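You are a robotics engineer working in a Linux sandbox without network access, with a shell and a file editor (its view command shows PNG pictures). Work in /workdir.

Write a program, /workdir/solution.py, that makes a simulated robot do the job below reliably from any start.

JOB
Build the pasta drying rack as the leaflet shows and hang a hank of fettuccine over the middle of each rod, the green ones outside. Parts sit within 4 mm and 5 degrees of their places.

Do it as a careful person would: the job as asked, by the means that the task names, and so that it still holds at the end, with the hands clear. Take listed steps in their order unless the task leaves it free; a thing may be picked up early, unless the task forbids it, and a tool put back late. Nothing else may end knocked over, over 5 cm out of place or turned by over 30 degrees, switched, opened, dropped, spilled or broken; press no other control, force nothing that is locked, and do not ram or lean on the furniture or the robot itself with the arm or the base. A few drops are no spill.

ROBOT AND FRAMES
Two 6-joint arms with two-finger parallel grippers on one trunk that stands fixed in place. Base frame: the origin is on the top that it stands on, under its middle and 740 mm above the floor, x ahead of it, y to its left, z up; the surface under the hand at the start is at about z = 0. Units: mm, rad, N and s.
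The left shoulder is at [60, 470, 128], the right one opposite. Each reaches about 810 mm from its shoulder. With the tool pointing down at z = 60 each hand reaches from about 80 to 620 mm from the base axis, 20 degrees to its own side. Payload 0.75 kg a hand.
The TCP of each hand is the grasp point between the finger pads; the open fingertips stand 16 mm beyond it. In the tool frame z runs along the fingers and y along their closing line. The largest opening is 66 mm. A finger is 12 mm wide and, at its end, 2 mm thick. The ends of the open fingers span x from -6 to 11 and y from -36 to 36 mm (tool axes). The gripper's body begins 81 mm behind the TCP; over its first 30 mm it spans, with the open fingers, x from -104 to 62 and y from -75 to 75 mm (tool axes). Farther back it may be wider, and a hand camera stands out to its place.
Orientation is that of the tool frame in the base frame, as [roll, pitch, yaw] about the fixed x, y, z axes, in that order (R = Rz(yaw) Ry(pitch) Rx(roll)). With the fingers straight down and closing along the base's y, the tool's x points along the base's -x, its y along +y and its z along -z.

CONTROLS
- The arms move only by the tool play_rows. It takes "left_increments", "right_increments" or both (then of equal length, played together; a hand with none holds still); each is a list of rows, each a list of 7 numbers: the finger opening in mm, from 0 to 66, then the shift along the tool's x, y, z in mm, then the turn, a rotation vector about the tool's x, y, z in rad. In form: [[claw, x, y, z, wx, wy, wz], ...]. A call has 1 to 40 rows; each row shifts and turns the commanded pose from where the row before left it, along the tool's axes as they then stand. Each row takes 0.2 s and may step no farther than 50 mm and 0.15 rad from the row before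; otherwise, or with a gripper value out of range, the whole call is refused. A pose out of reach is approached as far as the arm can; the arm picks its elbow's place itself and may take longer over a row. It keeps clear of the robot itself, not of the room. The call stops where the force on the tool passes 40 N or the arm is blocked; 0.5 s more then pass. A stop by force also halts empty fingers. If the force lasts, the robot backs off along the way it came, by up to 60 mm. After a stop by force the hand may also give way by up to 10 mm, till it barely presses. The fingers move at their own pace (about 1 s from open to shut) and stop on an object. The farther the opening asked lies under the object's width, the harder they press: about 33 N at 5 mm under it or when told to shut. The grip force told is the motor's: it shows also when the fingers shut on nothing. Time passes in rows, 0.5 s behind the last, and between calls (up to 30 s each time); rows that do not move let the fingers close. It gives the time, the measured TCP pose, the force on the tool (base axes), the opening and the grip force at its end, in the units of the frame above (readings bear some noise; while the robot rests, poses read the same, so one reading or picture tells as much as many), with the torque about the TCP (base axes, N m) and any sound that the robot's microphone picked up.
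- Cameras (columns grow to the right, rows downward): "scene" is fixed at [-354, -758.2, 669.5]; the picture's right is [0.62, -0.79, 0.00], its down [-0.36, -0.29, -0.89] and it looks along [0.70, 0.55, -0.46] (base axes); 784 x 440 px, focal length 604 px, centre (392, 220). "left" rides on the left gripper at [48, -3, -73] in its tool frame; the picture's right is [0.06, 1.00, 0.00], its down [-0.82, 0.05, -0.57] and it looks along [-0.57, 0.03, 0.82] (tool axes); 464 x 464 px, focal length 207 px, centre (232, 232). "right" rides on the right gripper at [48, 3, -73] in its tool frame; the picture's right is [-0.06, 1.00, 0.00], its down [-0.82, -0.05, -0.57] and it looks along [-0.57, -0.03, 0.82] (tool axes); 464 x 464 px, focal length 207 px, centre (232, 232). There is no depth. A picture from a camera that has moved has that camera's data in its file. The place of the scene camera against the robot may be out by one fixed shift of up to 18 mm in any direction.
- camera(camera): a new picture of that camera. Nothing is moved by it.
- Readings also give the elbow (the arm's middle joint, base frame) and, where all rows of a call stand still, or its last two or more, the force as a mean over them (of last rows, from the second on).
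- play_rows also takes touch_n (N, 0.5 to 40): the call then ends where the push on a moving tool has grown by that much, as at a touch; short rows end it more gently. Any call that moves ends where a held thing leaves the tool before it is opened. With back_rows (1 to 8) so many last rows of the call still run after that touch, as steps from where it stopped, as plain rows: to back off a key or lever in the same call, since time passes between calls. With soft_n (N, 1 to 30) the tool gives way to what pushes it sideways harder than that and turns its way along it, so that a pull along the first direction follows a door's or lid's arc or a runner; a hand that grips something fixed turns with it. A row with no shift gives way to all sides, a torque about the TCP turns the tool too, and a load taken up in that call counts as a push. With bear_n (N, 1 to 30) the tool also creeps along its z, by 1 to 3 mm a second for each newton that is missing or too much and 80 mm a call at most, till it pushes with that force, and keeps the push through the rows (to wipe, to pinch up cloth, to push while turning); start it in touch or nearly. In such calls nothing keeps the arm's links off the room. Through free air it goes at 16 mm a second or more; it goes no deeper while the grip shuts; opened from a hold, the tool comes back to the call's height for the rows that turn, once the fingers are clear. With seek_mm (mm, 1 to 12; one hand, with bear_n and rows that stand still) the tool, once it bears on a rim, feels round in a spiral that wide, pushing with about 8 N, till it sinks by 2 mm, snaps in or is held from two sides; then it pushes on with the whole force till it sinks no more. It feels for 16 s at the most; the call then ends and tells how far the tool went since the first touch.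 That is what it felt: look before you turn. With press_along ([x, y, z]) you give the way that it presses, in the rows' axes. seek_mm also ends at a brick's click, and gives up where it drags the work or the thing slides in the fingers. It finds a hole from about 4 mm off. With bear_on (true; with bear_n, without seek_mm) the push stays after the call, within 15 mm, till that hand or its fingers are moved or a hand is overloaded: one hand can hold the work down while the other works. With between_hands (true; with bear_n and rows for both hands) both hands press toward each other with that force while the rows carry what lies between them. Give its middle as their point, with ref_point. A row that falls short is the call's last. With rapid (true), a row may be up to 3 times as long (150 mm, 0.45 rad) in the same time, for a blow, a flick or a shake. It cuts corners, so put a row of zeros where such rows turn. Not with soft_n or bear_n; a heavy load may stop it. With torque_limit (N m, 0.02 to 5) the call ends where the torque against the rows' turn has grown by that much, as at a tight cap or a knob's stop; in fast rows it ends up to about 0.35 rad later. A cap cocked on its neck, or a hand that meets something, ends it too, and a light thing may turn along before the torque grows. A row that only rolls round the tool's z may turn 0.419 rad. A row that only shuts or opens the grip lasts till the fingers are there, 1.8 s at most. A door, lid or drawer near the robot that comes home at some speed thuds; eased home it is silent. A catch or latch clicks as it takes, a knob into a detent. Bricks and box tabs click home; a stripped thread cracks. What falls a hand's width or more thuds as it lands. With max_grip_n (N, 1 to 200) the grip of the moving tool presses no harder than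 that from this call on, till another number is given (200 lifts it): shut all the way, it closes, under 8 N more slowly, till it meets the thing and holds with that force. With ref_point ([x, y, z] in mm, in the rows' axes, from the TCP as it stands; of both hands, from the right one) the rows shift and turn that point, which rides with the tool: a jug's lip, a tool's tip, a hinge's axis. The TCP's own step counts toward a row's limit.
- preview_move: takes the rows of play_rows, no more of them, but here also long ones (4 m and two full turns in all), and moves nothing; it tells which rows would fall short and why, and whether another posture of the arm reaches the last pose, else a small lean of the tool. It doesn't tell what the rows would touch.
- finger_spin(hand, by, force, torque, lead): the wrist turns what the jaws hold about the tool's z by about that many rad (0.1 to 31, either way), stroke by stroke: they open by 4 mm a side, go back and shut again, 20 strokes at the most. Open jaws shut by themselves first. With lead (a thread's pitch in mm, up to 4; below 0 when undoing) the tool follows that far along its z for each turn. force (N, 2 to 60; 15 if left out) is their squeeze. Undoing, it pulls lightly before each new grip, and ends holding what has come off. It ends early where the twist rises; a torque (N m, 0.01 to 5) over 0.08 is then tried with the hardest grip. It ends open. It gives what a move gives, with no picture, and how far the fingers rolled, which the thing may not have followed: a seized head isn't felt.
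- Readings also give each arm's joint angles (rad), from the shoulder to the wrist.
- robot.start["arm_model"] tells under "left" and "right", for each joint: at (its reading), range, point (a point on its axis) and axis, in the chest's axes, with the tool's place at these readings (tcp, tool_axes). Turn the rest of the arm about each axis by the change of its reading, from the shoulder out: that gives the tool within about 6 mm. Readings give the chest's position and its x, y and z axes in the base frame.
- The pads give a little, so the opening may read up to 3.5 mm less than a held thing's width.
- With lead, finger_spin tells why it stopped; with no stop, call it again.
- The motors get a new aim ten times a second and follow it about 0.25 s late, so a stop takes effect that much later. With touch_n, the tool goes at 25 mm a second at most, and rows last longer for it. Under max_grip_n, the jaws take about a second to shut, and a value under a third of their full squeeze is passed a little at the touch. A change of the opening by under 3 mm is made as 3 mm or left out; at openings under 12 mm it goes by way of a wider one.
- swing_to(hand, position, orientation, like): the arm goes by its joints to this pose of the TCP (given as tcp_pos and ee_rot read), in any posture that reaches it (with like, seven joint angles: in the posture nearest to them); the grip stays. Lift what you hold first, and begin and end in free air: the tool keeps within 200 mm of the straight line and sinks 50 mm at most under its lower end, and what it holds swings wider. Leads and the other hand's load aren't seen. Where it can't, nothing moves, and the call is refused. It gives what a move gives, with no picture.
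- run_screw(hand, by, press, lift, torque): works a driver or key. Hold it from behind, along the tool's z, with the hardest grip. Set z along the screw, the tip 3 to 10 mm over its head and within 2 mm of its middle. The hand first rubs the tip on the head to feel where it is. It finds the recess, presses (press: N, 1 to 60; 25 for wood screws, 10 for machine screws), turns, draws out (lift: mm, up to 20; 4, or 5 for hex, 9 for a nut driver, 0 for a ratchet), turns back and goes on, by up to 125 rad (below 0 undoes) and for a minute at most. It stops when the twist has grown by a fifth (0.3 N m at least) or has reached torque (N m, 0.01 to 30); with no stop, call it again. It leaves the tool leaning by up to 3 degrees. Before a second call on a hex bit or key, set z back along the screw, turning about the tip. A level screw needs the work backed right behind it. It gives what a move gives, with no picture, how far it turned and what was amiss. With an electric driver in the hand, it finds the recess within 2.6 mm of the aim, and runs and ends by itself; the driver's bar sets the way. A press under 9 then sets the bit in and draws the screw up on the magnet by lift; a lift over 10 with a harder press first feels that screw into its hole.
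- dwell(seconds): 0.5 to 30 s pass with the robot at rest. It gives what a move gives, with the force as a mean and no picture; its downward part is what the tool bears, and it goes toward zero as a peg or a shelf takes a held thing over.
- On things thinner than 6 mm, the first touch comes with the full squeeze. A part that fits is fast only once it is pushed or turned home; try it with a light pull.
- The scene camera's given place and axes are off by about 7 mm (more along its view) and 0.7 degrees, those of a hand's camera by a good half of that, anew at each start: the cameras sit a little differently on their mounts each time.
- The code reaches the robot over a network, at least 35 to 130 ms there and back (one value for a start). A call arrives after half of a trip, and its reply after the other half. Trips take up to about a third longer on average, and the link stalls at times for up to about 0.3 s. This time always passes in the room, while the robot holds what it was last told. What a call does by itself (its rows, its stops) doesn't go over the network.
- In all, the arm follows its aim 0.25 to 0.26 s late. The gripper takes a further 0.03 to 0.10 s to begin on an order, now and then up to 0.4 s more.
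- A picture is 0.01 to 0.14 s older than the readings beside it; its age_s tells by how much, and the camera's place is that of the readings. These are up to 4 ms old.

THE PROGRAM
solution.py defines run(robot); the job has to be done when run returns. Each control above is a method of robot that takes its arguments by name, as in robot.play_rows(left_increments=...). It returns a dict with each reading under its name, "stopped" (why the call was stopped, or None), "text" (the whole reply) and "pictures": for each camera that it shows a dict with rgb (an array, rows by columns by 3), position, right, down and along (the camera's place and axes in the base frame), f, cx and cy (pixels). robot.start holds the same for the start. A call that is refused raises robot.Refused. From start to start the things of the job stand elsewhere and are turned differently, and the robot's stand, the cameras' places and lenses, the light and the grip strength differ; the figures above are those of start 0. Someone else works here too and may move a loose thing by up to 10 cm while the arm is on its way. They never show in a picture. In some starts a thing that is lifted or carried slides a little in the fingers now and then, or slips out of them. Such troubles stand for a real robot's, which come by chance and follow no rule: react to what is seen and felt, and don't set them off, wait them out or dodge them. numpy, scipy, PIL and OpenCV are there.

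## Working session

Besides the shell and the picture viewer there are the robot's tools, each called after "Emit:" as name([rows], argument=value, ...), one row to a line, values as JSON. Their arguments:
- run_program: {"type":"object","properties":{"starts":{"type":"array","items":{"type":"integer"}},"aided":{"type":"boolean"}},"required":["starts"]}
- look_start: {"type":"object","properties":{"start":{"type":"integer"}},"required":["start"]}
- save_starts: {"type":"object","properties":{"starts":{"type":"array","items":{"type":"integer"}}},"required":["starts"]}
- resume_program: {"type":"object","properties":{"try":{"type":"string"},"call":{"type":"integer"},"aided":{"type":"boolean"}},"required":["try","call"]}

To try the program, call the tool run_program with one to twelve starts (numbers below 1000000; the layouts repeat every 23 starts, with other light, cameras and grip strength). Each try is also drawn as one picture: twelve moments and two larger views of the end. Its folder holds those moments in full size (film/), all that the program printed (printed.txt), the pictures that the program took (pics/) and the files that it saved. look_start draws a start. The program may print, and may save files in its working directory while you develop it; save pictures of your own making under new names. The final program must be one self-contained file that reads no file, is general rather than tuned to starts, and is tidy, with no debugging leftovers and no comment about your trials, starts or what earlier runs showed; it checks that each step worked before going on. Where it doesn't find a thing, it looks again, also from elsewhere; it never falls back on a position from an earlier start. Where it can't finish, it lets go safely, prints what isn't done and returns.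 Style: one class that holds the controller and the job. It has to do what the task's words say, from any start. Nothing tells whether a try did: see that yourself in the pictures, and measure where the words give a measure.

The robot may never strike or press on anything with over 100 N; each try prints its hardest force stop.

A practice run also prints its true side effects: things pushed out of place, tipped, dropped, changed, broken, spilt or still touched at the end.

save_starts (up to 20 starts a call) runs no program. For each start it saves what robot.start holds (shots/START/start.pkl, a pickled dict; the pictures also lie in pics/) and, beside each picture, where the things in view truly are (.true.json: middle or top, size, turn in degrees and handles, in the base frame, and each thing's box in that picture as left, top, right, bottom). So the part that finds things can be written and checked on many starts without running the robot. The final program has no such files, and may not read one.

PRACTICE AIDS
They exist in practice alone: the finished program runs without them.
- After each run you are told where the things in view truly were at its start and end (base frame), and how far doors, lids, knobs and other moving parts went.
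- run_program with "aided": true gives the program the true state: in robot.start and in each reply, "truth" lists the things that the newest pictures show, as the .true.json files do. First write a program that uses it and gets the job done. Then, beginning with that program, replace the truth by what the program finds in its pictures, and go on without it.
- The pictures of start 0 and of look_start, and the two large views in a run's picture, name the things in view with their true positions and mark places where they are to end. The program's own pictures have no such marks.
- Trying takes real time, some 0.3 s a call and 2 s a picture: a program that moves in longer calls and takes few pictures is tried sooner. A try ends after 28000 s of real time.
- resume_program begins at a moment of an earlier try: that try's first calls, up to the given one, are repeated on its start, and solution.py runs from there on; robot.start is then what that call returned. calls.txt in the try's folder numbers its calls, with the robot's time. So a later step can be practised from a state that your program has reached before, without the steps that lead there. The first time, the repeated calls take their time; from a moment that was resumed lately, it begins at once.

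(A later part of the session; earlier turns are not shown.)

```bash
cd /workdir && cat src/c_vision.py src/d_core.py
```

```text
# ---------------------------------------------------------------- pictures

FINGER_EDGES = np.array([[[-5.6, 0.6, 12], [-26.0, 6.3, -46]],
                         [[6.4, 2.4, 14], [14.1, 20.4, -26]],
                         [[5.0, 0.15, 16], [-2.0, 0.15, 16]]])
FINGER_HULLS = (np.array([[6.4, 0, 16], [-4.5, 0, 16], [6.4, 2.6, 16], [17, 28, -44], [26, 6, -44],
                          [-29, 6.8, -54], [-29, 29, -54], [26, 7, -60]]),
                np.array([[x, y, z] for x, z in ((25, -41), (30, -49), (22, -66), (-24, -58), (-20, -80))
                          for y in (8.5, 29)]))


def camera_pose(picture):
    axes = Rotation.from_matrix(np.array([picture["right"], picture["down"], picture["along"]]).T)
    return pose(axes.as_matrix(), picture["position"])


def project(view, points):
    return points[..., :2] / np.maximum(points[..., 2:], 5) * view.f + view.centre


def make_view(picture):
    """A picture with what the edge search needs: edge strength by direction, at two scales."""
    image = cv2.GaussianBlur(picture["rgb"].astype(np.float32), (0, 0), 0.6)
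    maps = []
    for blur, smear in ((0.9, 0.8), (1.2, 2.2)):
        level = np.log(cv2.GaussianBlur(image, (0, 0), blur) + 30)
        gx, gy = cv2.Sobel(level, -1, 1, 0, scale=1 / 8), cv2.Sobel(level, -1, 0, 1, scale=1 / 8)
        xx, xy, yy = (gx * gx).sum(2), (gx * gy).sum(2), (gy * gy).sum(2)
        layers = []
        for c, s in circle(1.0, 0, 180, 12)[:-1]:
            across = np.sqrt(np.maximum(c * c * xx + 2 * c * s * xy + s * s * yy, 0)).astype(np.float32)
            keen = (across ** 2 / (xx + yy + 1e-6)) ** 4
            layers.append(cv2.GaussianBlur(keen * across / (across + 0.025), (0, 0), smear))
        layers = np.array(layers)
        maps.append(layers - 0.5 * np.array([cv2.GaussianBlur(m, (0, 0), 4 * smear) for m in layers]))
    height, width = image.shape[:2]
    return Record(image=image, maps=maps, f=picture["f"], size=np.array([width, height]),
                  centre=np.array([picture["cx"], picture["cy"]]) - 0.5,
                  depth=np.full((height, width), np.inf, np.float32))


def lookup(view, layer, pixels, *index):
    u = np.clip(np.rint(pixels), 0, view.size - 1).astype(int)
    return layer[(*index, u[..., 1], u[..., 0])]


def in_view(view, points):
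    """Which points (camera axes) lie in the picture and are not behind the robot."""
    pixels = project(view, points)
    inside = (points[..., 2] > 25) & (pixels > 4).all(-1) & (pixels < view.size - 5).all(-1)
    return inside & (points[..., 2] < lookup(view, view.depth, pixels))


def edge_samples(view, shape, M, others=(), spacing=6.0):
    """Points on the visible edges of a shape at pose M in the camera, and their directions."""
    eye = inverse(M)[:3, 3]
    facing = (shape.normals * (eye - shape.ends[:, :1])).sum(-1) > 0
    ends = shape.ends[np.where(shape.smooth, facing[:, 0] != facing[:, 1], facing.any(1))]
    seen = apply(M, ends)
    z = np.maximum(seen[..., 2], 25)
    length = norm(np.diff(seen[..., :2] / z[..., None], axis=1)[:, 0], axis=1) * view.f
    count = np.where(length > 2.5, np.clip(length / spacing, 1, 60), 0).astype(int)
    edge = np.repeat(np.arange(len(ends)), count)
    t = (np.arange(len(edge)) - np.repeat(np.cumsum(count) - count, count) + 0.5) / count[edge]
    t = t * z[edge, 0] / (t * z[edge, 0] + (1 - t) * z[edge, 1])
    along = ends[edge, 1] - ends[edge, 0]
    points = ends[edge, 0] + along * t[:, None]
    keep = in_view(view, apply(M, points))
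    for boxes, pose_in_camera in list(others) + ([] if shape.convex else [(shape.boxes, M)]):
        back = inverse(pose_in_camera)
        keep[keep] = ~hidden(boxes, back[:3, 3], apply(back @ M, points[keep]))
    return points[keep], unit(along[keep]), edge[keep]


def pixel_frames(view, M, points, along):
    """Pixels of edge points, the edges' normals there, and how the pixels follow a twist."""
    seen = apply(M, points)
    pixels = project(view, seen)
    tangent = unit(project(view, apply(M, points + 0.3 * along)) - pixels)
    slope = np.concatenate([np.tile(np.eye(2), (len(seen), 1, 1)), -(seen[:, :2] / seen[:, 2:])[..., None]], 2)
    slope = slope * (view.f / seen[:, 2])[:, None, None] @ M[:3, :3]
    jacobian = np.concatenate([slope, np.cross(points[:, None], slope)], 2)
    return pixels, np.c_[-tangent[:, 1], tangent[:, 0]], jacobian


def direction_bins(normals):
    return np.rint(np.arctan2(normals[..., 1], normals[..., 0]) / np.pi * 12).astype(int) % 12


def edge_peaks(view, pixels, normals, reach=4):
    """Offsets along the normals at which the colour changes fastest, and how clearly (0 to 1)."""
    offsets = np.arange(-reach - 1, reach + 1.1, 0.5)
    profile = 0
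    for aside in range(-2, 3):
        at = (pixels + aside * normals[:, ::-1] * [1, -1])[:, None] + normals[:, None] * offsets[:, None]
        at = at.astype(np.float32)
        profile = profile + cv2.remap(view.image, at[..., 0], at[..., 1], cv2.INTER_LINEAR,
                                      borderMode=cv2.BORDER_REPLICATE) / 5
    slope = norm(profile[:, 2:] - profile[:, :-2], axis=2)
    before, top, after = slope[:, :-2], slope[:, 1:-1], slope[:, 2:]
    clear = np.clip((top - 2.5) / 7, 0, 1) * (top > before) * (top >= after)
    clear *= np.minimum(1, 4 * top / (top.max(1, keepdims=True) + 1e-6))
    fine = 0.25 * (before - after) / np.minimum(before - 2 * top + after, -1e-6)
    return offsets[2:-2] + np.clip(fine, -0.25, 0.25), clear


def rough_fit(view, shape, M, covariance, others):
    """The twist, among those that the covariance allows, that lays the most edges on edges."""
    values, vectors = np.linalg.eigh(covariance)
    root = vectors * np.sqrt(np.maximum(values, 0))
    points, along, edge = edge_samples(view, shape, M, others, 9.0)
    if len(points) < 6:
        return np.zeros(6)
    pixels, normals, jacobian = pixel_frames(view, M, points, along)
    jacobian = jacobian @ root
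    doubt = np.sqrt(np.square(np.einsum("ni,nij->nj", normals, jacobian)).sum(1).mean())
    if doubt < 0.8:
        return np.zeros(6)
    bins = direction_bins(normals)
    weight = np.bincount(edge)[edge] ** -0.3
    weight /= weight.sum()
    random = np.random.default_rng(0)
    tries = np.vstack([np.zeros(6), random.normal(size=(int(np.clip(500 * doubt, 500, 5000)), 6)) * 1.2])
    for stage in range(7):
        layer = view.maps[int(doubt * 0.6 ** stage > 2)]
        score = lookup(view, layer, pixels + np.einsum("nij,kj->kni", jacobian, tries), bins) @ weight
        best = tries[np.argsort(0.004 * np.square(tries).sum(1) - score)[:20]]
        tries = np.vstack([best, np.repeat(best, 25, 0) + random.normal(size=(500, 6)) * 0.45 * 0.65 ** stage])
    return root @ best[0]


def fit_edges(view, shape, M, covariance, others=()):
    """Fits a shape to a picture, starting from pose M (camera axes) with that covariance.

    Gives the twist found, the picture's evidence about it in information form, and the
    share of the shape's visible edges that the picture bears out.
    """
    twist = rough_fit(view, shape, M, covariance, others)
    for widths in ((2.0, 1.5), (1.2, 0.9), (0.8, 0.7, 0.7)):
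        now = M @ motion(twist)
        points, along, edge = edge_samples(view, shape, now, others)
        if len(points) < 6:
            return None
        pixels, normals, jacobian = pixel_frames(view, now, points, along)
        rows = np.einsum("ni,nij->nj", normals, jacobian)
        offsets, clear = edge_peaks(view, pixels, normals)
        offsets = offsets + (rows @ twist)[:, None]
        count = np.bincount(edge)[edge]
        for width in widths:
            likely = clear * np.exp(-0.5 * np.square((offsets - (rows @ twist)[:, None]) / width))
            total = likely.sum(1) + 1e-9
            weighted = rows.T * (total / (total + 0.25) / (0.1 + 0.03 * count))
            information, evidence = weighted @ rows, weighted @ ((likely * offsets).sum(1) / total)
            twist = covariance @ np.linalg.solve(np.eye(6) + information @ covariance, evidence)
    agree = np.minimum(1, 1.5 * likely.max(1))
    return Record(twist=twist, information=information, evidence=evidence, count=len(points),
                  quality=np.average(agree, weights=count ** -0.3), points=points, agree=agree)


# ---------------------------------------------------------------- the job

class Trouble(Exception):
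    """A step did not go as it should."""


class RackBuilder:
    """Holds the estimate of the scene, drives the arms and does the job."""

    OFFSET_SD = np.array([1.2, 1.2, 1.2, 2.5, 3.0, 4.0]) * DEG
    SAG_SD = np.array([0, 0.002, 0.003, 0.01, 0.02, 0])
    SLACK_SD = np.array([0.002, 0.002, 0.002, 0.004, 0.003, 0.004])
    MOUNT_SD = np.array([3, 3, 5, 0.005, 0.005, 0.005])
    SAG = np.array([0, 2.2, 2.6, 9.7, 1.7, 0]) / 1000
    FRICTION = np.array([2.2, 3.8, 2.8, 2.2, 3.6, 2.6]) / 1000
    LOAD_FRICTION = np.array([0, 1.2, 1.2, 0, 0, 0]) / 1000
    REVERSAL = np.array([0.7, 2, 2.5, 3, 3, 3]) / 1000

    def __init__(self, robot):
        self.robot = robot
        self.parts = []
        self.covariance = np.zeros((0, 0))
        self.hands = [self.make_hand(name, robot.start) for name in ("left", "right")]
        self.read(robot.start)
        for hand in self.hands:
            hand.aim = hand.measured_at = hand.reading
            hand.command = hand.reading - 0.75 * self.SAG * gravity_torques(hand.shoulder, hand.reading)

    def make_hand(self, name, start):
        joints = start["arm_model"][name]
        mount = inverse(self.reported_pose(name, start)) @ camera_pose(start["pictures"][name])
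        sign = np.sign(joints["axis"][0][2])
        return Record(
            name=name, shoulder=np.add(start["chest position"], joints["point"][1]),
            signs=np.array([sign, 1, 1, sign, 1, sign]), reading=None, command=None, width=66.0, claw=66.0,
            mount=mount,
            errors=np.zeros((3, 6)), load=None, way=np.zeros(6), rest=np.zeros(6),
            slot=self.add_states(np.diag(np.r_[self.OFFSET_SD, self.SAG_SD, self.SLACK_SD, self.MOUNT_SD] ** 2)))

    def other(self, hand):
        return self.hands[hand is self.hands[0]]

    # ------------------------------------------------------------ the estimate

    def add_states(self, covariance):
        n = len(self.covariance)
        self.covariance = np.pad(self.covariance, (0, len(covariance)))
        self.covariance[n:, n:] = covariance
        return np.arange(n, len(self.covariance))

    def add_part(self, kind, T, covariance):
        part = Record(kind=kind, shape=MODELS[kind], pose=T, holder=None, seat=None, quality=None, failures=0,
                      slot=self.add_states(covariance))
        self.parts.append(part)
        return part

    def reset(self, part, T, covariance, holder=None):
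        """Starts a part's estimate anew at pose T, fixed to the room or to a hand."""
        if part.holder:
            part.holder.load = None
        part.holder = holder
        part.pose = inverse(self.tool(holder)) @ T if holder else T
        if holder:
            holder.load = part
        self.covariance[part.slot] = 0
        self.covariance[:, part.slot] = 0
        self.loosen(part, covariance)

    def loosen(self, part, covariance):
        self.covariance[np.ix_(part.slot, part.slot)] += covariance

    @staticmethod
    def reported_pose(name, reply):
        return pose(Rotation.from_euler("xyz", reply[name + "_ee_rot"]).as_matrix(), reply[name + "_tcp_pos"])

    def read(self, reply):
        """Takes from a reply the fingers' openings, and the joint angles that give the tools' poses."""
        for hand in self.hands:
            hand.width = reply[hand.name + "_gripper_width"]
            q = np.delete(reply[hand.name + "_joint angles"], 2) * hand.signs
            for _ in range(2):
                T = forward(hand.shoulder, q)
                q = q + np.linalg.solve(tool_twists(hand.shoulder, q), twist_between(T, self.reported_pose(hand.name, reply)))
            hand.reading = q

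    @staticmethod
    def slack_kept(hand, q):
        """The share of each joint's slack, as last measured, that still holds in posture q."""
        return np.exp(-np.abs(q - hand.measured_at) / 0.3 - norm(q - hand.measured_at) / 0.8)

    def age_slack(self, hand):
        keep, slack = 0.97 * self.slack_kept(hand, hand.reading), hand.slot[12:18]
        hand.errors[2] *= keep
        self.covariance[slack] *= keep[:, None]
        self.covariance[:, slack] *= keep
        self.covariance[slack, slack] += (1 - keep ** 2) * self.SLACK_SD ** 2
        hand.measured_at = hand.reading

    def joint_error(self, hand, q):
        return (hand.errors[0] + hand.errors[1] * gravity_torques(hand.shoulder, q)
                + hand.errors[2] * self.slack_kept(hand, q))

    def joints(self, hand):
        return hand.reading + self.joint_error(hand, hand.reading)

    def tool(self, hand):
        return forward(hand.shoulder, self.joints(hand))

    def where(self, part):
        return self.tool(part.holder) @ part.pose if part.holder else part.pose

    def tool_jacobian(self, hand):
        twists = joint_twists(hand.shoulder, self.joints(hand))
        J = np.zeros((6, len(self.covariance)))
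        J[:, hand.slot[:18]] = np.hstack([twists, twists * gravity_torques(hand.shoulder, hand.reading), twists])
        return J

    def camera_jacobian(self, hand):
        J = self.tool_jacobian(hand)
        J[:, hand.slot[18:]] = adjoint(self.tool(hand) @ hand.mount)
        return J

    def part_jacobian(self, part):
        J = self.tool_jacobian(part.holder) if part.holder else np.zeros((6, len(self.covariance)))
        J[:, part.slot] = adjoint(self.where(part))
        return J

    def update(self, A, fit, floor):
        """Kalman update by an edge fit; A maps the states to the fitted twist."""
        damping = np.linalg.inv(np.eye(6) + fit.information @ floor)
        information, evidence = damping @ fit.information, damping @ fit.evidence
        PA = self.covariance @ A.T
        gain = PA @ np.linalg.inv(np.eye(6) + information @ A @ PA)
        step = gain @ evidence
        self.covariance -= gain @ information @ PA.T
        self.covariance = (self.covariance + self.covariance.T) / 2
        for hand in self.hands:
            hand.errors += step[hand.slot[:18]].reshape(3, 6)
            hand.mount = hand.mount @ motion(step[hand.slot[18:]])
        for part in self.parts:
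            part.pose = part.pose @ motion(step[part.slot])

    # ------------------------------------------------------------ looking

    def mask_robot(self, view, hand, camera, opening):
        """Marks in the view's depth image what the hand's own fingers and the other arm hide."""
        balls = moved(inverse(camera), self.arm_balls(self.other(hand)))
        cells = np.stack(np.meshgrid(*[np.arange(1.5, n, 4) for n in view.size]), -1)
        rays = unit(np.dstack([(cells - view.centre) / view.f, np.ones(cells.shape[:2])])).astype(np.float32)
        along = rays @ balls[:, :3].T.astype(np.float32)
        inside = np.square(balls[:, 3] + 1) + np.square(along) - np.square(balls[:, :3]).sum(1)
        reach = np.where((inside > 0) & (along > 0), along - np.sqrt(np.abs(inside)), np.inf).min(-1)
        depth = cv2.erode((reach * rays[..., 2]).astype(np.float32), np.ones((2, 2)))
        view.depth = cv2.resize(depth, tuple(view.size.tolist()), interpolation=cv2.INTER_NEAREST)
        for hull in FINGER_HULLS:
            for side in (1, -1):
                points = apply(inverse(hand.mount), (hull + Y * opening / 2) * [1, side, 1])
                outline = cv2.convexHull(np.rint(project(view, points)).astype(np.int32))
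                cv2.fillConvexPoly(view.depth, outline, 0)
                cv2.polylines(view.depth, [outline], True, 0, 5)
        rail = project(view, apply(inverse(hand.mount), np.array([17.0, 0, -75])))
        view.depth[max(int(rail[1]) - 12, 380):] = 0

    def fit_fingers(self, view, hand):
        """Finds where the camera sits on the hand from the outline of the empty fingers."""
        ends = FINGER_EDGES + Y * hand.width / 2
        shape = model([box((0, 1), (0, 1), (0, 1))], [(e, [Z, -Z], False) for e in np.vstack([ends, ends * [1, -1, 1]])])
        M = inverse(hand.mount)
        A = np.zeros((6, len(self.covariance)))
        A[:, hand.slot[18:]] = -adjoint(hand.mount)
        fit = fit_edges(view, shape, M, A @ self.covariance @ A.T)
        if fit and fit.quality > 0.5:
            self.update(A, fit, np.diag([0.3, 0.1, 0.3, 0.003, 0.003, 0.003]) ** 2)

    def occluders(self, part, camera):
        back = inverse(camera)
        T = self.where(part)
        solids = []
        for thing in self.parts:
            if thing is not part:
                U = self.where(thing)
                sight, at = T[:3, 3] - camera[:3, 3], U[:3, 3] - camera[:3, 3]
                aside = at - sight * np.clip(at @ sight / (sight @ sight), 0, 1)
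                if norm(aside) < thing.shape.radius + part.shape.radius:
                    solids.append((thing.shape.boxes, back @ U))
        return solids

    def leeway(self, part):
        """How a part may have moved unseen: slid in the fingers, or been nudged where it lies."""
        if part.holder:
            return np.diag(np.repeat([4, 4 * DEG], 3) ** 2)
        if part.kind == "base" or "tray" in part.kind:
            return spread(part.pose, 5, 0, 0, 2)
        return spread(part.pose, 4, 2, 2.5, 3)

    def measure(self, view, hand, part, least=0.55):
        """Fits one part to a view and, if the fit is good, updates the estimate by it. A poor
        fit is tried again as if the part had moved."""
        camera, T = self.tool(hand) @ hand.mount, self.where(part)
        A = adjoint(inverse(T)) @ (self.part_jacobian(part) - self.camera_jacobian(hand))
        M, doubt, others = inverse(camera) @ T, A @ self.covariance @ A.T, self.occluders(part, camera)
        fit = fit_edges(view, part.shape, M, doubt, others)
        if fit is None or fit.count < 12:
            return
        if fit.count >= 25 and (part.holder or fit.quality < 0.7):
            again = fit_edges(view, part.shape, M, doubt + self.leeway(part), others)
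            if again and again.quality > max(fit.quality + (0.07 if part.holder else 0.15), 0.62):
                self.loosen(part, self.leeway(part))
                fit = again
        view.fits.append((part, fit))
        part.quality = fit.quality
        if fit.quality >= least:
            sight = apply(M, fit.points).mean(0) @ M[:3, :3]
            level, turn = (1.5, 0.012) if "tray" in part.kind else (0.5, 0.006) if "hank" in part.kind else (0.1, 0.001)
            floor = np.diag(np.repeat([level, turn], 3) ** 2)
            floor[:3, :3] += np.outer(sight, sight) * (0.05 if part.holder is hand else 0.25 / part.shape.girth) ** 2
            self.update(A, fit, floor)

    def look(self, hand, calibrate=False):
        """Takes a picture with a hand's camera and fits all known parts to it, sure ones first."""
        picture = self.robot.camera(camera=hand.name)["pictures"][hand.name]
        for either in self.hands:
            self.age_slack(either)
        view = make_view(picture)
        view.fits = []
        if calibrate:
            self.fit_fingers(view, hand)
        camera = self.tool(hand) @ hand.mount
        self.mask_robot(view, hand, camera, hand.width)
        for part in self.parts:
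            part.quality = None
            if part.holder:
                self.loosen(part, np.diag(np.repeat([0.1, 0.001], 3) ** 2))
        near = [part for part in self.parts if norm(self.where(part)[:3, 3] - camera[:3, 3]) < 520]
        for part in sorted(near, key=lambda p: (np.trace(self.covariance[np.ix_(p.slot[:3], p.slot[:3])]) > 4,
                                                p.kind != "base", -p.shape.radius)):
            self.measure(view, hand, part)
        view.camera = self.tool(hand) @ hand.mount
        return view

    # ------------------------------------------------------------ clearance

    def arm_balls(self, hand):
        q = self.joints(hand)
        return np.vstack([link_balls(hand.shoulder, q), foot_balls(hand.shoulder),
                          moved(forward(hand.shoulder, q), gripper_balls(hand.width))])

    def solids(self, but=()):
        return [(part.shape.boxes, self.where(part)) for part in self.parts if all(part is not b for b in but)]

    def clearance_test(self, hand, opening, solids, carried=None, alone=False):
        """A function that gives the arm's least gap to the room in a posture."""
        own = gripper_balls(opening)
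        if carried is not None:
            own = np.vstack([own, carried])
        robot = np.vstack([TRUNK_BALLS, foot_balls(self.other(hand).shoulder) if alone else self.arm_balls(self.other(hand))])
        foot = foot_balls(hand.shoulder)

        def gap(q):
            tool = moved(forward(hand.shoulder, q), own)
            balls = np.vstack([tool, link_balls(hand.shoulder, q)])
            return min(gap_to_solids(balls, solids), (balls[:, 2] - balls[:, 3]).min(),
                       gap_between(balls, robot) - 12, gap_between(tool, foot))
        return gap

    def clearance_now(self, hand):
        load = hand.load
        return self.clearance_test(hand, max(hand.claw, hand.width), self.solids(but=[load]),
                                   moved(load.pose, part_balls(load.shape)) if load else None)

    def route(self, hand, goal):
        """A collision-free way in joint space from where the arm is to the goal, or None."""
        start, gap = self.joints(hand), self.clearance_now(hand)
        reach = np.array([550, 550, 400, 200, 220, 120])
        ends = [(q, min(gap(q), 22) - 2) for q in (start, goal)]
        known = {}

        def free(a, b):
            key = a.tobytes() + b.tobytes()
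            if key not in known:
                path = np.linspace(a, b, int(norm((b - a) * reach) / 18) + 2)
                order = np.argsort(np.arange(len(path)) * 0.618 % 1)
                known[key] = all(gap(q) > min([20] + [g + 0.12 * norm((q - end) * reach) for end, g in ends])
                                 for q in path[order])
            return known[key]

        def raised(q, by):
            straight_up = solve(hand.shoulder, shift(400 * by * Z) @ forward(hand.shoulder, q))
            return [q] if not by else [up for up in (straight_up, q - by * np.eye(6)[1]) if up is not None]

        lifts = (0, 0.1, 0.2, 0.35, 0.5, 0.7)
        for a, b in sorted(((a, b) for a in lifts for b in lifts), key=sum):
            for first in raised(start, a):
                for last in raised(goal, b):
                    if free(start, first) and free(last, goal) and free(first, last):
                        return [first, last, goal]
        random = np.random.default_rng(0)
        for _ in range(300):
            first, last = (np.clip(q + random.normal(size=6) * 0.3 - 0.3 * np.eye(6)[1], JOINT_LOW, JOINT_HIGH)
                           for q in (start, goal))
            if free(start, first) and free(last, goal) and free(first, last):
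                return [first, last, goal]
        return None

    # ------------------------------------------------------------ moving

    def play(self, hand, commands, **options):
        """Sends joint commands, one a row, as the tool's steps between them."""
        for i in range(0, len(commands), 40):
            poses = [forward(hand.shoulder, q) for q in [hand.command, *commands[i:i + 40]]]
            rows = [[float(hand.claw), *twist_between(A, B).tolist()] for A, B in zip(poses, poses[1:])]
            reply = self.robot.play_rows(**{hand.name + "_increments": rows}, **options)
            hand.command = np.array(commands[i:i + 40][-1])
            self.read(reply)
            if reply["stopped"] or "out of reach" in reply["text"]:
                hand.command = hand.aim = hand.reading
                raise Trouble(f"the {hand.name} arm was stopped: {reply['stopped'] or 'out of reach'}")

    def lead(self, hand, q):
        """How far the command must be ahead of the joints, against their sag and friction."""
        torque = gravity_torques(hand.shoulder, q)
        return (self.FRICTION + self.LOAD_FRICTION * np.abs(torque)) * hand.way - self.SAG * torque

    def follow(self, hand, path, pace, free=True):
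        """Moves through true joint angles at `pace` mm a row. What the arm falls short by in
        free air is added to the next commands."""
        corners, way_length = [hand.command], norm(path[-1] - self.joints(hand))
        for q in path:
            wanted = q - self.joint_error(hand, q)
            hand.rest = hand.rest * np.exp(-norm(wanted + hand.rest - hand.aim) / 0.7)
            hand.way = np.clip(hand.way + (wanted + hand.rest - hand.aim) / self.REVERSAL, -1, 1)
            hand.aim = wanted + hand.rest
            corners.append(hand.aim + self.lead(hand, wanted))
        fine = np.vstack([np.linspace(a, b, int(np.abs(b - a).max() / 0.03) + 2) for a, b in zip(corners, corners[1:])])
        poses = [forward(hand.shoulder, q) for q in fine]
        steps = [twist_between(A, B) for A, B in zip(poses, poses[1:])]
        length = np.r_[0, np.cumsum([max(norm(s[:3]), 300 * norm(s[3:]), 200 * np.abs(dq).max(), 1e-9)
                                     for s, dq in zip(steps, np.diff(fine, axis=0))])]
        rows = int(length[-1] / pace) + 1
        strides = np.r_[0.35, 0.7, np.ones(rows - 1), 0.6, 0.3] if rows > 2 else np.ones(rows)
        marks = np.cumsum(strides) / strides.sum() * length[-1]
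        self.play(hand, np.array([np.interp(marks, length, column) for column in fine.T]).T)
        if free:
            load = hand.load
            tip = shift(apply(load.pose, FITS[load.kind].tips.mean(0)) if load else 0 * Z)
            twists = adjoint(inverse(tip)) @ tool_twists(hand.shoulder, wanted)
            miss = np.clip(twists @ (wanted - hand.reading), *np.outer((-1, 1), np.repeat([6, 0.02], 3)))
            hand.rest = hand.rest + np.linalg.solve(twists, miss * np.repeat([0.45 if way_length > 0.15 else 0.75, 0.2], 3))

    def travel(self, hand, goal):
        path = self.route(hand, goal)
        if path is None:
            raise Trouble(f"no clear way for the {hand.name} arm")
        self.follow(hand, path, 30 if hand.load else 40)

    def glide(self, hand, T, pace=14.0, free=True):
        """Moves the tool in a straight line to pose T."""
        start = self.tool(hand)
        twist = twist_between(start, T)
        count = int(norm(twist[:3]) / 15) + 1
        path = [solve(hand.shoulder, start @ motion(twist * (i + 1) / count)) for i in range(count)]
        if path[-1] is None:
            raise Trouble(f"the {hand.name} arm cannot reach its aim")
        self.follow(hand, [q for q in path if q is not None], pace, free)

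    def settle(self, hand, T, tolerance, tries=4):
        """Glides to T and corrects until the tool is within the tolerance."""
        for _ in range(tries):
            self.glide(hand, T)
            miss = twist_between(T, self.tool(hand))
            if norm(miss[:3]) < tolerance and norm(miss[3:]) < DEG:
                break

    def set_fingers(self, hand, opening, **options):
        hand.claw = opening
        self.play(hand, [hand.command], **options)

    def press(self, hand, force, **options):
        """Lets the robot bear down with that force."""
        down = -self.tool(hand)[2, :3]
        self.read(self.robot.play_rows(**{hand.name + "_increments": [[hand.claw, 0, 0, 0, 0, 0, 0]] * 5},
                                       bear_n=force, press_along=down.tolist(), **options))
        hand.command = hand.aim = hand.reading
```

```bash
cd /workdir && cat src/e_plan.py src/f_job.py dev.py solution.py ed.py build.sh
```

```text
    # ------------------------------------------------------------ planning

    def seat_pose(self, seat):
        """Where the part of a seat belongs, given where the parts under it are."""
        under = [self.where(support.part) for support in seat.supports]
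        if seat.kind == "post":
            return under[0] @ shift((seat.at, 0, 89))
        if seat.kind == "bar":
            return pose(self.where(seat.supports[0].supports[0].part)[:3, :3], apply(under[0], 82 * Z))
        if seat.kind == "rod":
            a, b = (apply(T, np.array([0, seat.at, 6.7])) for T in under)
            return level_pose((a + b) / 2, b - a)
        return level_pose(under[0][:3, 3], under[0][:3, 0]) @ shift(-47 * Z)

    @staticmethod
    def approach(hand, T, rise):
        """Postures with the tool at T, backed off from it and raised from it, or None."""
        postures = []
        for U in (T, T @ shift(-BACK_OFF * Z), shift(rise * Z) @ T):
            postures.append(solve(hand.shoulder, U))
            if postures[-1] is None or np.abs(postures[-1] - postures[0]).max() > 0.9:
                return None
        return postures

    def crowding(self, hand, grip, shape, T, postures, solids):
        """A cost for how near a grasp of a shape at pose T comes to other things."""
        there, back, up = postures
        for step in (0, 0.4):
            balls = moved(grip.tool @ shift(-step * BACK_OFF * Z), gripper_balls(grip.opening))
            if gap_to_solids(balls, [(shape.boxes, np.eye(4))]) < 1:
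                return np.inf
        opened = self.clearance_test(hand, grip.opening, solids, alone=True)
        shut = self.clearance_test(hand, grip.width, solids, alone=True)
        gap = opened(there)
        if gap > 1:
            gap = min(gap, opened(0.6 * there + 0.4 * back), opened(back) - 3, shut((there + up) / 2), shut(up) - 3)
        return 4 * max(1 - gap / 12, 0) ** 2 if gap > 1 else np.inf

    def plan(self, parts, goal, rise, others=(), hands=None):
        """The cheapest way to carry one of the parts to the goal pose, or None."""
        kind, options, known = parts[0].kind, [], {}
        for hand in hands or self.hands:
            for grip in GRASPS[kind]:
                ends = [[(part, self.where(part), LIFT) for part in parts],
                        [(twin, shift(grip.drop * Z) @ goal @ twin, rise - grip.drop) for twin in twins(kind)]]
                for side in (0, 1):
                    ends[side] = [Record(what=what, pose=T, postures=postures, cost=2 * max(map(strain, postures)))
                                  for what, T, height in ends[side]
                                  if (postures := self.approach(hand, T @ grip.tool, height))]
                    if not ends[0]:
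                        ends[1] = []
                options += [Record(hand=hand, grip=grip, pick=pick, place=place, part=pick.what, twin=place.what,
                                   cost=grip.cost + pick.cost + place.cost + pick.what.failures
                                   + 0.5 * (1 - (place.pose[:3, :3] @ pick.pose[2, :3])[2]) * (kind == "rod"))
                            for pick in ends[0] for place in ends[1]]
        best = None
        for option in sorted(options, key=lambda option: option.cost):
            if best and option.cost >= best.cost:
                break
            for end, solids in ((option.pick, self.solids(but=[option.part])),
                                (option.place, self.solids(but=[option.part]) + list(others))):
                if np.isfinite(option.cost):
                    if id(end) not in known:
                        known[id(end)] = self.crowding(option.hand, option.grip, option.part.shape, end.pose,
                                                       end.postures, solids)
                    option.cost += known[id(end)]
            if option.cost < (best.cost if best else np.inf):
                best = option
        return best

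    def viewpoint(self, hand, targets, busy, solids, beside=None, ranges=(90, 130, 190, 270), leans=(30, 45, 60, 75)):
        """A posture from which the hand's camera sees the target points, clear of the `busy`
        balls, and if it can at right angles to the direction `beside`."""
        middle, options = np.mean(targets, axis=0), []
        for azimuth in np.arange(0, 360, 20) * DEG:
            aligned = abs(unit(beside[:2]) @ [np.cos(azimuth), np.sin(azimuth)]) if beside is not None else 0
            for lean in leans:
                for roll in range(4):
                    R = rot_z(azimuth) @ rot_y((180 - lean) * DEG) @ rot_z(roll * np.pi / 2)
                    for reach in ranges:
                        T = pose(R, middle) @ shift((-0.1 * reach, 0, -reach))
                        q = solve(hand.shoulder, T)
                        if q is not None:
                            cost = strain(q) + reach / 90 + abs(lean - 55) / 60 + 0.6 * aligned ** 2
                            options.append((cost + 0.15 * norm(q - hand.reading), q, T))
        gap = self.clearance_test(hand, 66, solids, alone=True)
        for _, q, T in sorted(options, key=lambda option: option[0])[:400]:
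            eye = (T @ hand.mount)[:3, 3]
            sight = np.vstack([beads(eye, target + 0.15 * (eye - target), 3) for target in targets])
            balls = np.vstack([link_balls(hand.shoulder, q), moved(T, gripper_balls(66))])
            if (gap_between(balls, busy) > 30 and gap_between(sight, busy) > 3 and gap(q) > 25
                    and gap_to_solids(sight, solids) > 0):
                return q
        return None

    # ------------------------------------------------------------ the two arms

    @staticmethod
    def swept_balls(hand, postures, opening=66.0):
        return np.vstack([np.vstack([link_balls(hand.shoulder, q), moved(forward(hand.shoulder, q), gripper_balls(opening))])
                          for q in postures])

    def park(self, hand):
        side = -np.sign(hand.shoulder[1])
        self.travel(hand, np.array([0.25 * side, -0.55, 1.75, 0, 1.5, 0]))

    def make_way(self, hand, postures):
        """Parks the other arm if it stands near any of this arm's coming postures."""
        if gap_between(self.swept_balls(hand, postures), self.arm_balls(self.other(hand))) < 25:
            self.park(self.other(hand))

    def go(self, hand, q):
        """Travels to a posture, with the other arm parked first if it bars the way."""
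        self.make_way(hand, [q])
        if self.route(hand, q) is None:
            self.park(self.other(hand))
        self.travel(hand, q)

    def watch(self, hand, targets, busy, beside=None):
        """Brings a hand's camera to where it sees the targets; tells whether there is such a place."""
        q = self.viewpoint(hand, targets, busy, self.solids(), beside)
        if q is None or self.route(hand, q) is None:
            return False
        hand.claw = 66.0
        self.travel(hand, q)
        return True

    # ------------------------------------------------------------ picking up

    def pick(self, plan):
        hand, part, grip = plan.hand, plan.part, plan.grip
        self.make_way(hand, plan.pick.postures)
        hand.claw = grip.opening
        self.go(hand, plan.pick.postures[1])
        self.look(hand)
        self.glide(hand, part.pose @ grip.tool @ shift(-22 * Z))
        self.look(hand)
        self.settle(hand, part.pose @ grip.tool, 1.5)
        self.set_fingers(hand, 0.0, max_grip_n=FITS[part.kind].grip)
        T = part.pose @ inverse(plan.twin)
        self.reset(part, T, spread(T, 1.2, 0.8, 2, 2), hand)
        self.glide(hand, shift(LIFT * Z) @ self.tool(hand), 12)
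        self.look(hand)

    # ------------------------------------------------------------ putting in place

    def aim(self, seat, part, height):
        """The tool's pose that holds the part at that height over its seat."""
        return shift(height * Z) @ self.seat_pose(seat) @ inverse(part.pose)

    def offset(self, seat, part):
        """How far the part's tips are from their places, in the base's axes."""
        tips = FITS[part.kind].tips
        return apply(self.where(part), tips) - apply(self.seat_pose(seat), tips)

    def look_both(self, hand, watched):
        self.look(hand)
        if watched:
            self.look(self.other(hand))

    def bring(self, plan, seat):
        """Carries the part over its seat; tells whether the other hand's camera watches there."""
        hand, part, fit = plan.hand, plan.part, FITS[seat.kind]
        self.make_way(hand, plan.place.postures)
        q = solve(hand.shoulder, self.aim(seat, part, fit.rise))
        self.go(hand, plan.place.postures[2] if q is None else q)
        self.look(hand)
        mouth = apply(self.seat_pose(seat), fit.tips) + fit.depth * Z
        watched = fit.play < 1 and self.watch(self.other(hand), np.vstack([mouth + 4 * Z, mouth + 30 * Z]),
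                                              self.swept_balls(hand, plan.place.postures, plan.grip.opening),
                                              (self.tool(hand) @ hand.mount)[:3, 3] - mouth[0])
        if watched:
            self.look(self.other(hand))
        return watched

    def lower(self, plan, seat, watched):
        """Lines the part up just over its seat and lowers it; where it lands beside the
        opening, it is lifted and lined up again. Tells whether it is home."""
        hand, part, fit = plan.hand, plan.part, FITS[seat.kind]
        random = np.random.default_rng(0)
        for attempt in range(10):
            aside = shift(random.normal(size=3) * [1, 1, 0] * fit.play * (attempt > 3))
            self.glide(hand, self.aim(seat, part, fit.depth + 12))
            self.look_both(hand, watched)
            for height in (6, 4, 3, 2.5, 2):
                self.glide(hand, aside @ self.aim(seat, part, fit.depth + height))
                if norm((self.offset(seat, part) - aside[:3, 3])[:, :2], axis=1).max() < fit.play and height < 5:
                    break
            self.glide(hand, aside @ self.aim(seat, part, fit.depth - 7), 6, free=False)
            if self.offset(seat, part)[:, 2].max() > fit.depth - 4:
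                self.look_both(hand, watched)
                continue
            end = plan.grip.drop or -3
            for height in np.linspace(fit.depth, end, int(fit.depth / 30) + 3)[1:]:
                self.glide(hand, self.aim(seat, part, height), 8 if height == end else 14, free=False)
            self.look_both(hand, watched)
            if self.offset(seat, part)[:, 2].max() < plan.grip.drop + 3:
                return True
        return False

    def let_go(self, plan, seat, watched):
        hand, part = plan.hand, plan.part
        self.set_fingers(hand, plan.grip.opening)
        T = self.seat_pose(seat)
        self.reset(part, T, spread(T, 2, 2, 1.5, 2))
        self.glide(hand, self.tool(hand) @ shift(-BACK_OFF * Z))
        self.look_both(hand, watched)
        part.seat, seat.part = seat, part
"development harness: logging, truth, overlays"
import sys,pickle,time,copy,os
sys.path.insert(0,'/workdir')
from rack import *
import rack
np.set_printoptions(precision=2,suppress=True,linewidth=200)
KIND={'drying rack base':'base','rack post':'post','notched arm':'bar','drying rod':'rod','egg fettuccine hank':'yellow hank','spinach fettuccine hank':'green hank','pasta tray':'pasta tray','rod tray':'rod tray'}
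class Tap:
    def __init__(s,robot): s.r=robot;s.start=robot.start;s.n=0;s.log=[];s.last=robot.start;s.Refused=robot.Refused;s.t=0
    def __getattr__(s,name):
        f=getattr(s.r,name)
        def call(**k):
            r=f(**k);s.n+=1;s.last=r;s.t=r.get('time',s.t)
            s.log.append((s.n,name,k,{a:b for a,b in r.items() if a not in('pictures',)}))
            if r.get('stopped') or 'sound' in r['text'] or 'thud' in r['text']: print('  !!',s.n,name,r.get('stopped'),[l for l in r['text'].split('\n') if 'sound' in l or 'thud' in l])
            return r
        return call
def overlay(b,view,hand,rgb,z=2):
    im=cv2.resize((255*(rgb/255.)**.8).astype(np.uint8),None,fx=z,fy=z,interpolation=cv2.INTER_CUBIC)
    for part,fit in view.fits:
        if fit is None: continue
        M=inverse(view.camera)@b.where(part);U=(project(view,apply(M,fit.points))+.5)*z-.5
        for u,a in zip(U,fit.agree): cv2.circle(im,(int(round(u[0]*16)),int(round(u[1]*16))),14,(0,255,255) if a>.5 else (255,0,0),-1,cv2.LINE_AA,4)
        cv2.putText(im,'%.2f'%fit.quality,tuple(U.mean(0).astype(int).tolist()),0,.5,(255,255,255),1)
    return im
def snapshot(b):
    memo={id(m):k for k,m in MODELS.items()};memo[id(b.robot)]=0
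    return copy.deepcopy({k:v for k,v in vars(b).items() if k not in('robot','snaps','verbose')},memo)
def restore(b,s):
    vars(b).update(copy.deepcopy(s))
    for p in b.parts: p.shape=MODELS[p.kind]
class Dev(RackBuilder):
    verbose=1
    def __init__(s,robot): s.snaps={};s.nv=0;super().__init__(Tap(robot))
    def look(s,hand,*a,**k):
        snap=snapshot(s);t=time.time();v=super().look(hand,*a,**k);n=s.robot.n;s.snaps[n]=(hand.name,snap,snapshot(s))
        os.makedirs('ov',exist_ok=True);cv2.imwrite(f'ov/{n:03d}.jpg',overlay(s,v,hand,s.robot.last['pictures'][hand.name]['rgb'])[...,::-1],[1,88])
        if s.verbose: print(f'  look {n} {hand.name[0]}',' '.join(f"{p.kind[:2]}{'*' if p.holder else ''}{int(f.quality*100)}/{f.count}" for p,f in v.fits if f and f.count>=12))
        return v
    def follow(s,hand,path,pace,free=True):
        q0=hand.reading.copy();w0=hand.way.copy();c0=hand.command.copy();super().follow(hand,path,pace,free)
        T=forward(hand.shoulder,path[-1]);U=s.tool(hand);Rz=rot_z(hand.reading[0]).T
        s.robot.log[-1][3]['move']=dict(hand=hand.name,q0=q0,w0=w0,c0=c0,q1=hand.reading.copy(),w1=hand.way.copy(),c1=hand.command.copy(),aim=path[-1]-s.joint_error(hand,path[-1]),load=hand.load and hand.load.kind)
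        if s.verbose>1: print(f'  move {s.robot.n} {hand.name[0]} by',(Rz@(T[:3,3]-forward(hand.shoulder,q0+s.joint_error(hand,q0))[:3,3])).round(),'miss',(Rz@(U[:3,3]-T[:3,3])).round(1),(Rz@T[:3,:3]@twist_between(T,U)[3:]*1000).round())
    def glide(s,hand,T,*a,**k):
        super().glide(hand,T,*a,**k)
        if s.verbose and hand.load and getattr(s,'current',None):
            o=s.offset(s.current[1],hand.load)
            if norm(o[0,:2])<15: print('  at',s.robot.n,*o.round(1),(twist_between(s.seat_pose(s.current[1]),s.where(hand.load))[3:]*57).round(1))
    def truth(s,kinds,r=None):
        return [(t['name'][:8],t['centre'],t['yaw'],t['tilt']) for t in (r or s.robot.last).get('truth',[]) if KIND.get(t['name']) in kinds]
    def from_truth(s):
        for t in s.robot.start['truth']:
            if t['name'] in KIND and t['tilt']<10:
                T=pose(rot_z(t['yaw']*DEG),t['centre']);s.add_part(KIND[t['name']],T,spread(T,.6,.3,.1 if t['name'].endswith(('base','tray')) else .5,.5))
    def save(s): pickle.dump((s.robot.log,s.snaps),open('dev.pkl','wb'))
    @classmethod
    def resume(c,robot,run,call):
        s=c.__new__(c);s.robot=Tap(robot);s.robot.n=call;s.snaps={};s.nv=0
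        log,snaps=pickle.load(open(f'/workdir/runs/{run}/dev.pkl','rb'));restore(s,snaps[call][2]);s.snaps={k:v for k,v in snaps.items() if k<=call};s.robot.log=[l for l in log if l[0]<=call]
        return s
def guarded(b,job):
    import traceback
    try: job(b)
    except Exception: traceback.print_exc(file=sys.stdout)
    b.save()
def down(az,lean,p): return pose(rot_z(az*DEG)@rot_y((180-lean)*DEG),p)
def extra(r): return ' | '.join(l for l in r['text'].split('\n') if not l.startswith(('time','left_','right_','chest','left j','right j')))
def pics(run):
    "call number -> picture dict"
    import glob,json
    from PIL import Image
    log,snaps=pickle.load(open(f'/workdir/runs/{run}/dev.pkl','rb'))
    fs=[f for f in sorted(glob.glob(f'/workdir/runs/{run}/pics/*.png')) if '/000_' not in f]
    ns=[n for n,name,k,r in log if name=='camera'][-len(fs):]
    class P(dict):
        def __missing__(s,n):
            f=fs[ns.index(n)];return dict(json.load(open(f[:-3]+'json')),rgb=np.array(Image.open(f).convert('RGB')))
    return P(),log,snaps
import sys;sys.path.insert(0,'/workdir')
from dev import *
from plan0 import describe
def run(robot): guarded(Dev(robot),job)
def job(b):
    np.set_printoptions(precision=1);b.verbose=1
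    b.from_truth();L,R=b.hands
    b.look(R,True);b.look(L,True)
    for h,T in ((L,down(-20,0,[290,150,250])),(R,down(20,0,[300,-250,250])),(R,down(70,10,[290,-180,200])),(L,down(-70,10,[290,200,230]))):
        b.travel(h,solve(h.shoulder,T));b.look(h,True)
    base=next(p for p in b.parts if p.kind=='base')
    ground=Record(part=base)
    S=lambda kind,at,*sup:Record(kind=kind,at=at,supports=sup,part=None)
    posts=[S('post',x,ground) for x in (-95,95)];bars=[S('bar',0,p) for p in posts];rods=[S('rod',y,*bars) for y in NOTCH_Y]
    b.steps=[posts,bars,rods,[S('yellow hank',0,r) for r in rods[1:3]],[S('green hank',0,r) for r in rods[::3]]]
    rest(b)
def rest(b):
  for step in b.steps:
    while any(s.part is None for s in step):
        todo=[s for s in step if s.part is None];kind=todo[0].kind;rise=FITS[kind].rise
        free=[p for p in b.parts if p.kind==kind and p.seat is None]
        plans=[b.plan(free,b.seat_pose(s),rise) for s in todo]
        tight=[b.plan(free,b.seat_pose(s),rise,[(MODELS[kind].boxes,b.seat_pose(o)) for o in todo if o is not s]) for s in todo] if len(todo)>1 else plans
        i=np.argmax([(c.cost if c else 99)-(p.cost if p else 50) for p,c in zip(plans,tight)]);seat,plan=todo[i],plans[i]
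        print('PLAN',kind,describe(plan),'t',b.robot.t);b.current=plan,seat
        H=plan.hand;part=plan.part
        b.pick(plan);print('width',H.width,'inhand',twist_between(inverse(plan.twin@plan.grip.tool),part.pose)*[1,1,1,57,57,57])
        w=b.bring(plan,seat)
        if not b.lower(plan,seat,w): return
        b.let_go(plan,seat,w);print('END',twist_between(b.seat_pose(seat),part.pose)*[1,1,1,57,57,57],part.pose[:3,3],[t[1:] for t in b.truth([seat.kind]) if norm(t[1]-part.pose[:3,3])<30])
def sub(f,a,b):
    f=f if '/' in f or f.endswith('.py') else next(iter(__import__('glob').glob(f'src/{f}_*.py')))
    s=open(f).read();assert s.count(a)==1,(f,s.count(a),a);open(f,'w').write(s.replace(a,b))
def between(f,a,e,b):
    "replaces from the start of a to the start of e"
    f=f if '/' in f or f.endswith('.py') else next(iter(__import__('glob').glob(f'src/{f}_*.py')))
    s=open(f).read();i=s.index(a);j=s.index(e,i+1) if e else len(s);open(f,'w').write(s[:i]+b+s[j:])
cd /workdir && cat src/a_geom.py src/b_arm.py src/c_vision.py src/d_core.py src/e_*.py src/f_*.py > rack.py 2>/dev/null; python3 -c "import rack"
```

```bash
cd /workdir && cat plan0.py shape.py mont.py mv.py; ls runs runs/021_start0 shots | head -100; ls shots/0 shots/0/pics; cat shots/0/pics/*left.true.json | head -50
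```

```text
import sys,pickle,time,json
from dev import *
class Fake:
    class Refused(Exception): pass
    def __init__(s,n): s.start=pickle.load(open(f'shots/{n}/start.pkl','rb'))
def world(n):
    b=RackBuilder(Fake(n));T={}
    for c in ['scene','left','right']:
        for t in json.load(open(f'shots/{n}/pics/000_{c}.true.json'))['things']: T[(t['name'],tuple(t['centre']))]=t
    for k,t in sorted(T.items()):
        if t['name'] in KIND:
            U=pose(rot_z(t['yaw']*DEG)@rot_x(t['tilt']*DEG*(-1 if np.sin(t['yaw']*DEG)<0 else 1)),t['centre']);b.add_part(KIND[t['name']],U,spread(U,1,1,1,1))
    return b
def describe(o):
    if o is None: return 'NONE'
    T=o.place.pose@o.grip.tool;U=o.pick.pose@o.grip.tool
    return f"{o.hand.name[0]} {o.cost:.1f} w{o.grip.width} l{np.degrees(np.arccos(-U[2,2])):.0f}/{np.degrees(np.arccos(-T[2,2])):.0f}{'f' if T[2,0]>.01 else ''}"
if __name__=='__main__':
  for n in map(int,sys.argv[1:]):
    b=world(n);base=next(p for p in b.parts if p.kind=='base');t=time.time()
    ground=Record(part=base)
    S=lambda kind,at,*sup:Record(kind=kind,at=at,supports=sup,part=None)
    posts=[S('post',x,ground) for x in (-95,95)];bars=[S('bar',0,p) for p in posts];rods=[S('rod',y,*bars) for y in NOTCH_Y]
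    steps=[posts,bars,rods,[S('yellow hank',0,r) for r in rods[1:3]],[S('green hank',0,r) for r in rods[::3]]]
    out=[]
    for step in steps:
        while any(s.part is None for s in step):
            todo=[s for s in step if s.part is None];kind=todo[0].kind;rise=FITS[kind].rise
            free=[p for p in b.parts if p.kind==kind and p.seat is None]
            if not free: out.append('missing');break
            plans=[b.plan(free,b.seat_pose(s),rise) for s in todo]
            tight=[b.plan(free,b.seat_pose(s),rise,[(MODELS[kind].boxes,b.seat_pose(o)) for o in todo if o is not s]) for s in todo] if len(todo)>1 else plans
            i=np.argmax([(c.cost if c else 99)-(p.cost if p else 50) for p,c in zip(plans,tight)]);s,o=todo[i],plans[i]
            out.append(describe(o));s.part=o.part if o else free[0];s.part.seat=s;s.part.pose=b.seat_pose(s)
    print(n,base.pose[:2,3],'%.0f'%np.degrees(np.arctan2(*base.pose[1::-1,0])),' | '.join(out),'%.0fs'%(time.time()-t),flush=True)
"refits the numbers of a part model to close pictures"
from dev import *
import inspect
from mont import mont
def cases(run,calls,kind,maxd=200):
    P,log,snaps=pics(run);out=[]
    for n in calls or sorted(snaps):
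        b=RackBuilder.__new__(RackBuilder);restore(b,snaps[n][2]);h=b.hands[snaps[n][0]=='right'];cam=b.tool(h)@h.mount
        near=[p for p in b.parts if kind in p.kind and norm(b.where(p)[:3,3]-cam[:3,3])<maxd and (p.quality or 0)>.4]
        if not near: continue
        v=make_view(P[n]);b.mask_robot(v,h,cam,h.width)
        for p in near: out.append(Record(n=n,v=v,M=inverse(cam)@b.where(p),others=b.occluders(p,cam),rgb=P[n]['rgb']))
    return out
def score(C,shape,keep=False,sd=.7):
    t=0
    for c in C:
        f=fit_edges(c.v,shape,c.M,np.diag([sd]*3+[.012*sd]*3)**2,c.others)
        if f is None: continue
        M=c.M@motion(f.twist);pts,al,e=edge_samples(c.v,shape,M,c.others,4.);px,nr,_=pixel_frames(c.v,M,pts,al);off,cl=edge_peaks(c.v,px,nr)
        t+=np.average((cl*np.exp(-.5*(off/.7)**2)).max(1),weights=np.bincount(e)[e]**-.3);c.q=f.quality;c.f=f
        if keep: c.M=M
    return t/len(C)
def refit(C,maker,steps,rounds=3,**start):
    p={k:v.default for k,v in inspect.signature(maker).parameters.items()};p.update(start)
    score(C,maker(**p),True,2);best=score(C,maker(**p),True);print(len(C),best)
    for r in range(rounds):
        for k,st in steps.items():
            for d in (st/2**r,-st/2**r):
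                while True:
                    s=score(C,maker(**{**p,k:p[k]+d}))
                    if s<=best: break
                    best=s;p[k]+=d
        best=score(C,maker(**p),True);print('%.3f'%best,{k:round(v,2) for k,v in p.items()},flush=True)
    return maker(**p)
def show(C,shape,cols=3,size=(520,520)):
    ims=[]
    for c in C:
        score([c],shape,True);z=3;im=cv2.resize((255*(c.rgb/255.)**.7).astype(np.uint8),None,fx=z,fy=z,interpolation=cv2.INTER_CUBIC)
        U=(project(c.v,apply(c.M,c.f.points))+.5)*z-.5
        for u,a in zip(U,c.f.agree): cv2.circle(im,(int(u[0]*16),int(u[1]*16)),24,(0,255,255) if a>.5 else (255,0,0),-1,cv2.LINE_AA,4)
        m=(U.min(0)+U.max(0))/2;r=np.ptp(U,axis=0).max()/2+20;from PIL import Image
        ims.append(Image.fromarray(im).crop((*(m-r),*(m+r))))
    mont(ims,cols,size,'v/m.png',['%d %.2f'%(c.n,c.q) for c in C])
import sys,glob
from PIL import Image,ImageDraw
def mont(ims,cols,size,out,labels=None):
    rows=(len(ims)+cols-1)//cols
    M=Image.new('RGB',(cols*size[0],rows*size[1]))
    for i,im in enumerate(ims):
        if not isinstance(im,Image.Image): im=Image.open(im) if isinstance(im,str) else Image.fromarray(im)
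        im=im.convert('RGB').resize(size,Image.LANCZOS)
        ImageDraw.Draw(im).text((3,3),str(labels[i] if labels else i),fill=(0,255,255))
        M.paste(im,((i%cols)*size[0],(i//cols)*size[1]))
    M.save(out)
from dev import *
np.set_printoptions(precision=1,linewidth=220,formatter={'float':lambda v:'%5.1f'%v})
log,sn=pickle.load(open(f'runs/{sys.argv[1]}/dev.pkl','rb'))
for n,name,k,r in log:
    if 'move' in r and int(sys.argv[2])<=n<=int(sys.argv[3]):
        m=r['move'];sh=np.array([60,470*(1 if m['hand']=='left' else -1),128.]);tau=gravity_torques(sh,m['q1'])
        print(n,m['hand'][0],'want',np.clip(1000*(m['aim']-m['q0']),-99,99),'miss',1000*(m['q1']-m['aim']),'lag',1000*(m['c1']-m['q1']+RackBuilder.SAG*tau))
runs:
002_start1
004_start0
005_start0
006_start0
007_start0
008_start0
009_start0
010_start0
011_start0
012_start0
013_start0
014_start0
015_start0
016_start0
017_start0
018_start0
019_start0
020_start0
021_start0

runs/021_start0:
calls.txt
dev.pkl
film
film.png
ov
pics
printed.txt
solution.py

shots:
0
1
10
11
12
13
14
15
16
17
18
19
2
20
21
22
3
4
5
6
7
8
9
shots/0:
pics
start.pkl

shots/0/pics:
000_left.json
000_left.png
000_left.true.json
000_right.json
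000_right.png
000_right.true.json
000_scene.json
000_scene.png
000_scene.true.json
{"time_s": 0.0, "things": [{"name": "drying rack base", "centre": [363.0, -72.0, 12.0], "size": [250.0, 150.0, 24.0], "yaw": 164.0, "tilt": 0, "foot_top_z": [0.0, 24.0], "box": [84, 83, 217, 271]}, {"name": "rack post", "centre": [425.0, 217.0, 101.0], "size": [22.0, 22.0, 194.0], "yaw": -91.0, "tilt": 0, "foot_top_z": [4.0, 198.0], "box": [365, 289, 421, 327]}, {"name": "notched arm", "centre": [333.0, -289.0, 17.0], "size": [24.0, 196.0, 26.0], "yaw": -95.0, "tilt": 0, "foot_top_z": [4.0, 30.0], "box": [0, 179, 27, 235]}, {"name": "rack post", "centre": [424.0, 122.0, 101.0], "size": [22.0, 22.0, 194.0], "yaw": -91.0, "tilt": 0, "foot_top_z": [4.0, 198.0], "box": [267, 224, 322, 332]}, {"name": "notched arm", "centre": [327.0, -349.0, 17.0], "size": [24.0, 196.0, 26.0], "yaw": -95.0, "tilt": 0, "foot_top_z": [4.0, 30.0]}, {"name": "drying rod", "centre": [238.0, 199.0, 22.0], "size": [242.0, 18.0, 18.0], "yaw": -91.0, "tilt": 0, "foot_top_z": [13.0, 31.0], "box": [252, 87, 455, 105]}, {"name": "spinach fettuccine hank", "centre": [229.0, -428.0, 59.0], "size": [50.0, 30.0, 110.0], "yaw": -95.0, "tilt": 0, "foot_top_z": [4.0, 114.0]}, {"name": "drying rod", "centre": [281.0, 198.0, 22.0], "size": [242.0, 18.0, 18.0], "yaw": -91.0, "tilt": 0, "foot_top_z": [13.0, 31.0], "box": [250, 127, 436, 144]}, {"name": "egg fettuccine hank", "centre": [289.0, -434.0, 59.0], "size": [50.0, 30.0, 110.0], "yaw": -95.0, "tilt": 0, "foot_top_z": [4.0, 114.0]}, {"name": "drying rod", "centre": [324.0, 198.0, 22.0], "size": [242.0, 18.0, 18.0], "yaw": -91.0, "tilt": 0, "foot_top_z": [13.0, 31.0], "box": [249, 161, 420, 176]}, {"name": "egg fettuccine hank", "centre": [408.0, -445.0, 59.0], "size": [50.0, 30.0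, 110.0], "yaw": -95.0, "tilt": 0, "foot_top_z": [4.0, 114.0]}, {"name": "drying rod", "centre": [367.0, 197.0, 22.0], "size": [242.0, 18.0, 18.0], "yaw": -91.0, "tilt": 0, "foot_top_z": [13.0, 31.0], "box": [248, 189, 406, 204]}, {"name": "spinach fettuccine hank", "centre": [349.0, -439.0, 59.0], "size": [50.0, 30.0, 110.0], "yaw": -95.0, "tilt": 0, "foot_top_z": [4.0, 114.0]}, {"name": "pasta tray", "centre": [324.0, -377.0, 12.0], "size": [250.0, 250.0, 24.0], "yaw": -95.0, "tilt": 0, "foot_top_z": [0.0, 24.0], "box": [0, 136, 42, 235]}, {"name": "rod tray", "centre": [333.0, 198.0, 11.0], "size": [270.0, 250.0, 22.0], "yaw": -91.0, "tilt": 0, "foot_top_z": [0.0, 22.0], "box": [237, 65, 461, 244]}, {"name": "leaflet", "centre": [616.0, -462.0, 133.0], "size": [420.0, 193.0, 265.0], "yaw": -89.0, "tilt": 0, "foot_top_z": [0.0, 265.0], "box": [13, 280, 81, 338]}]}
```

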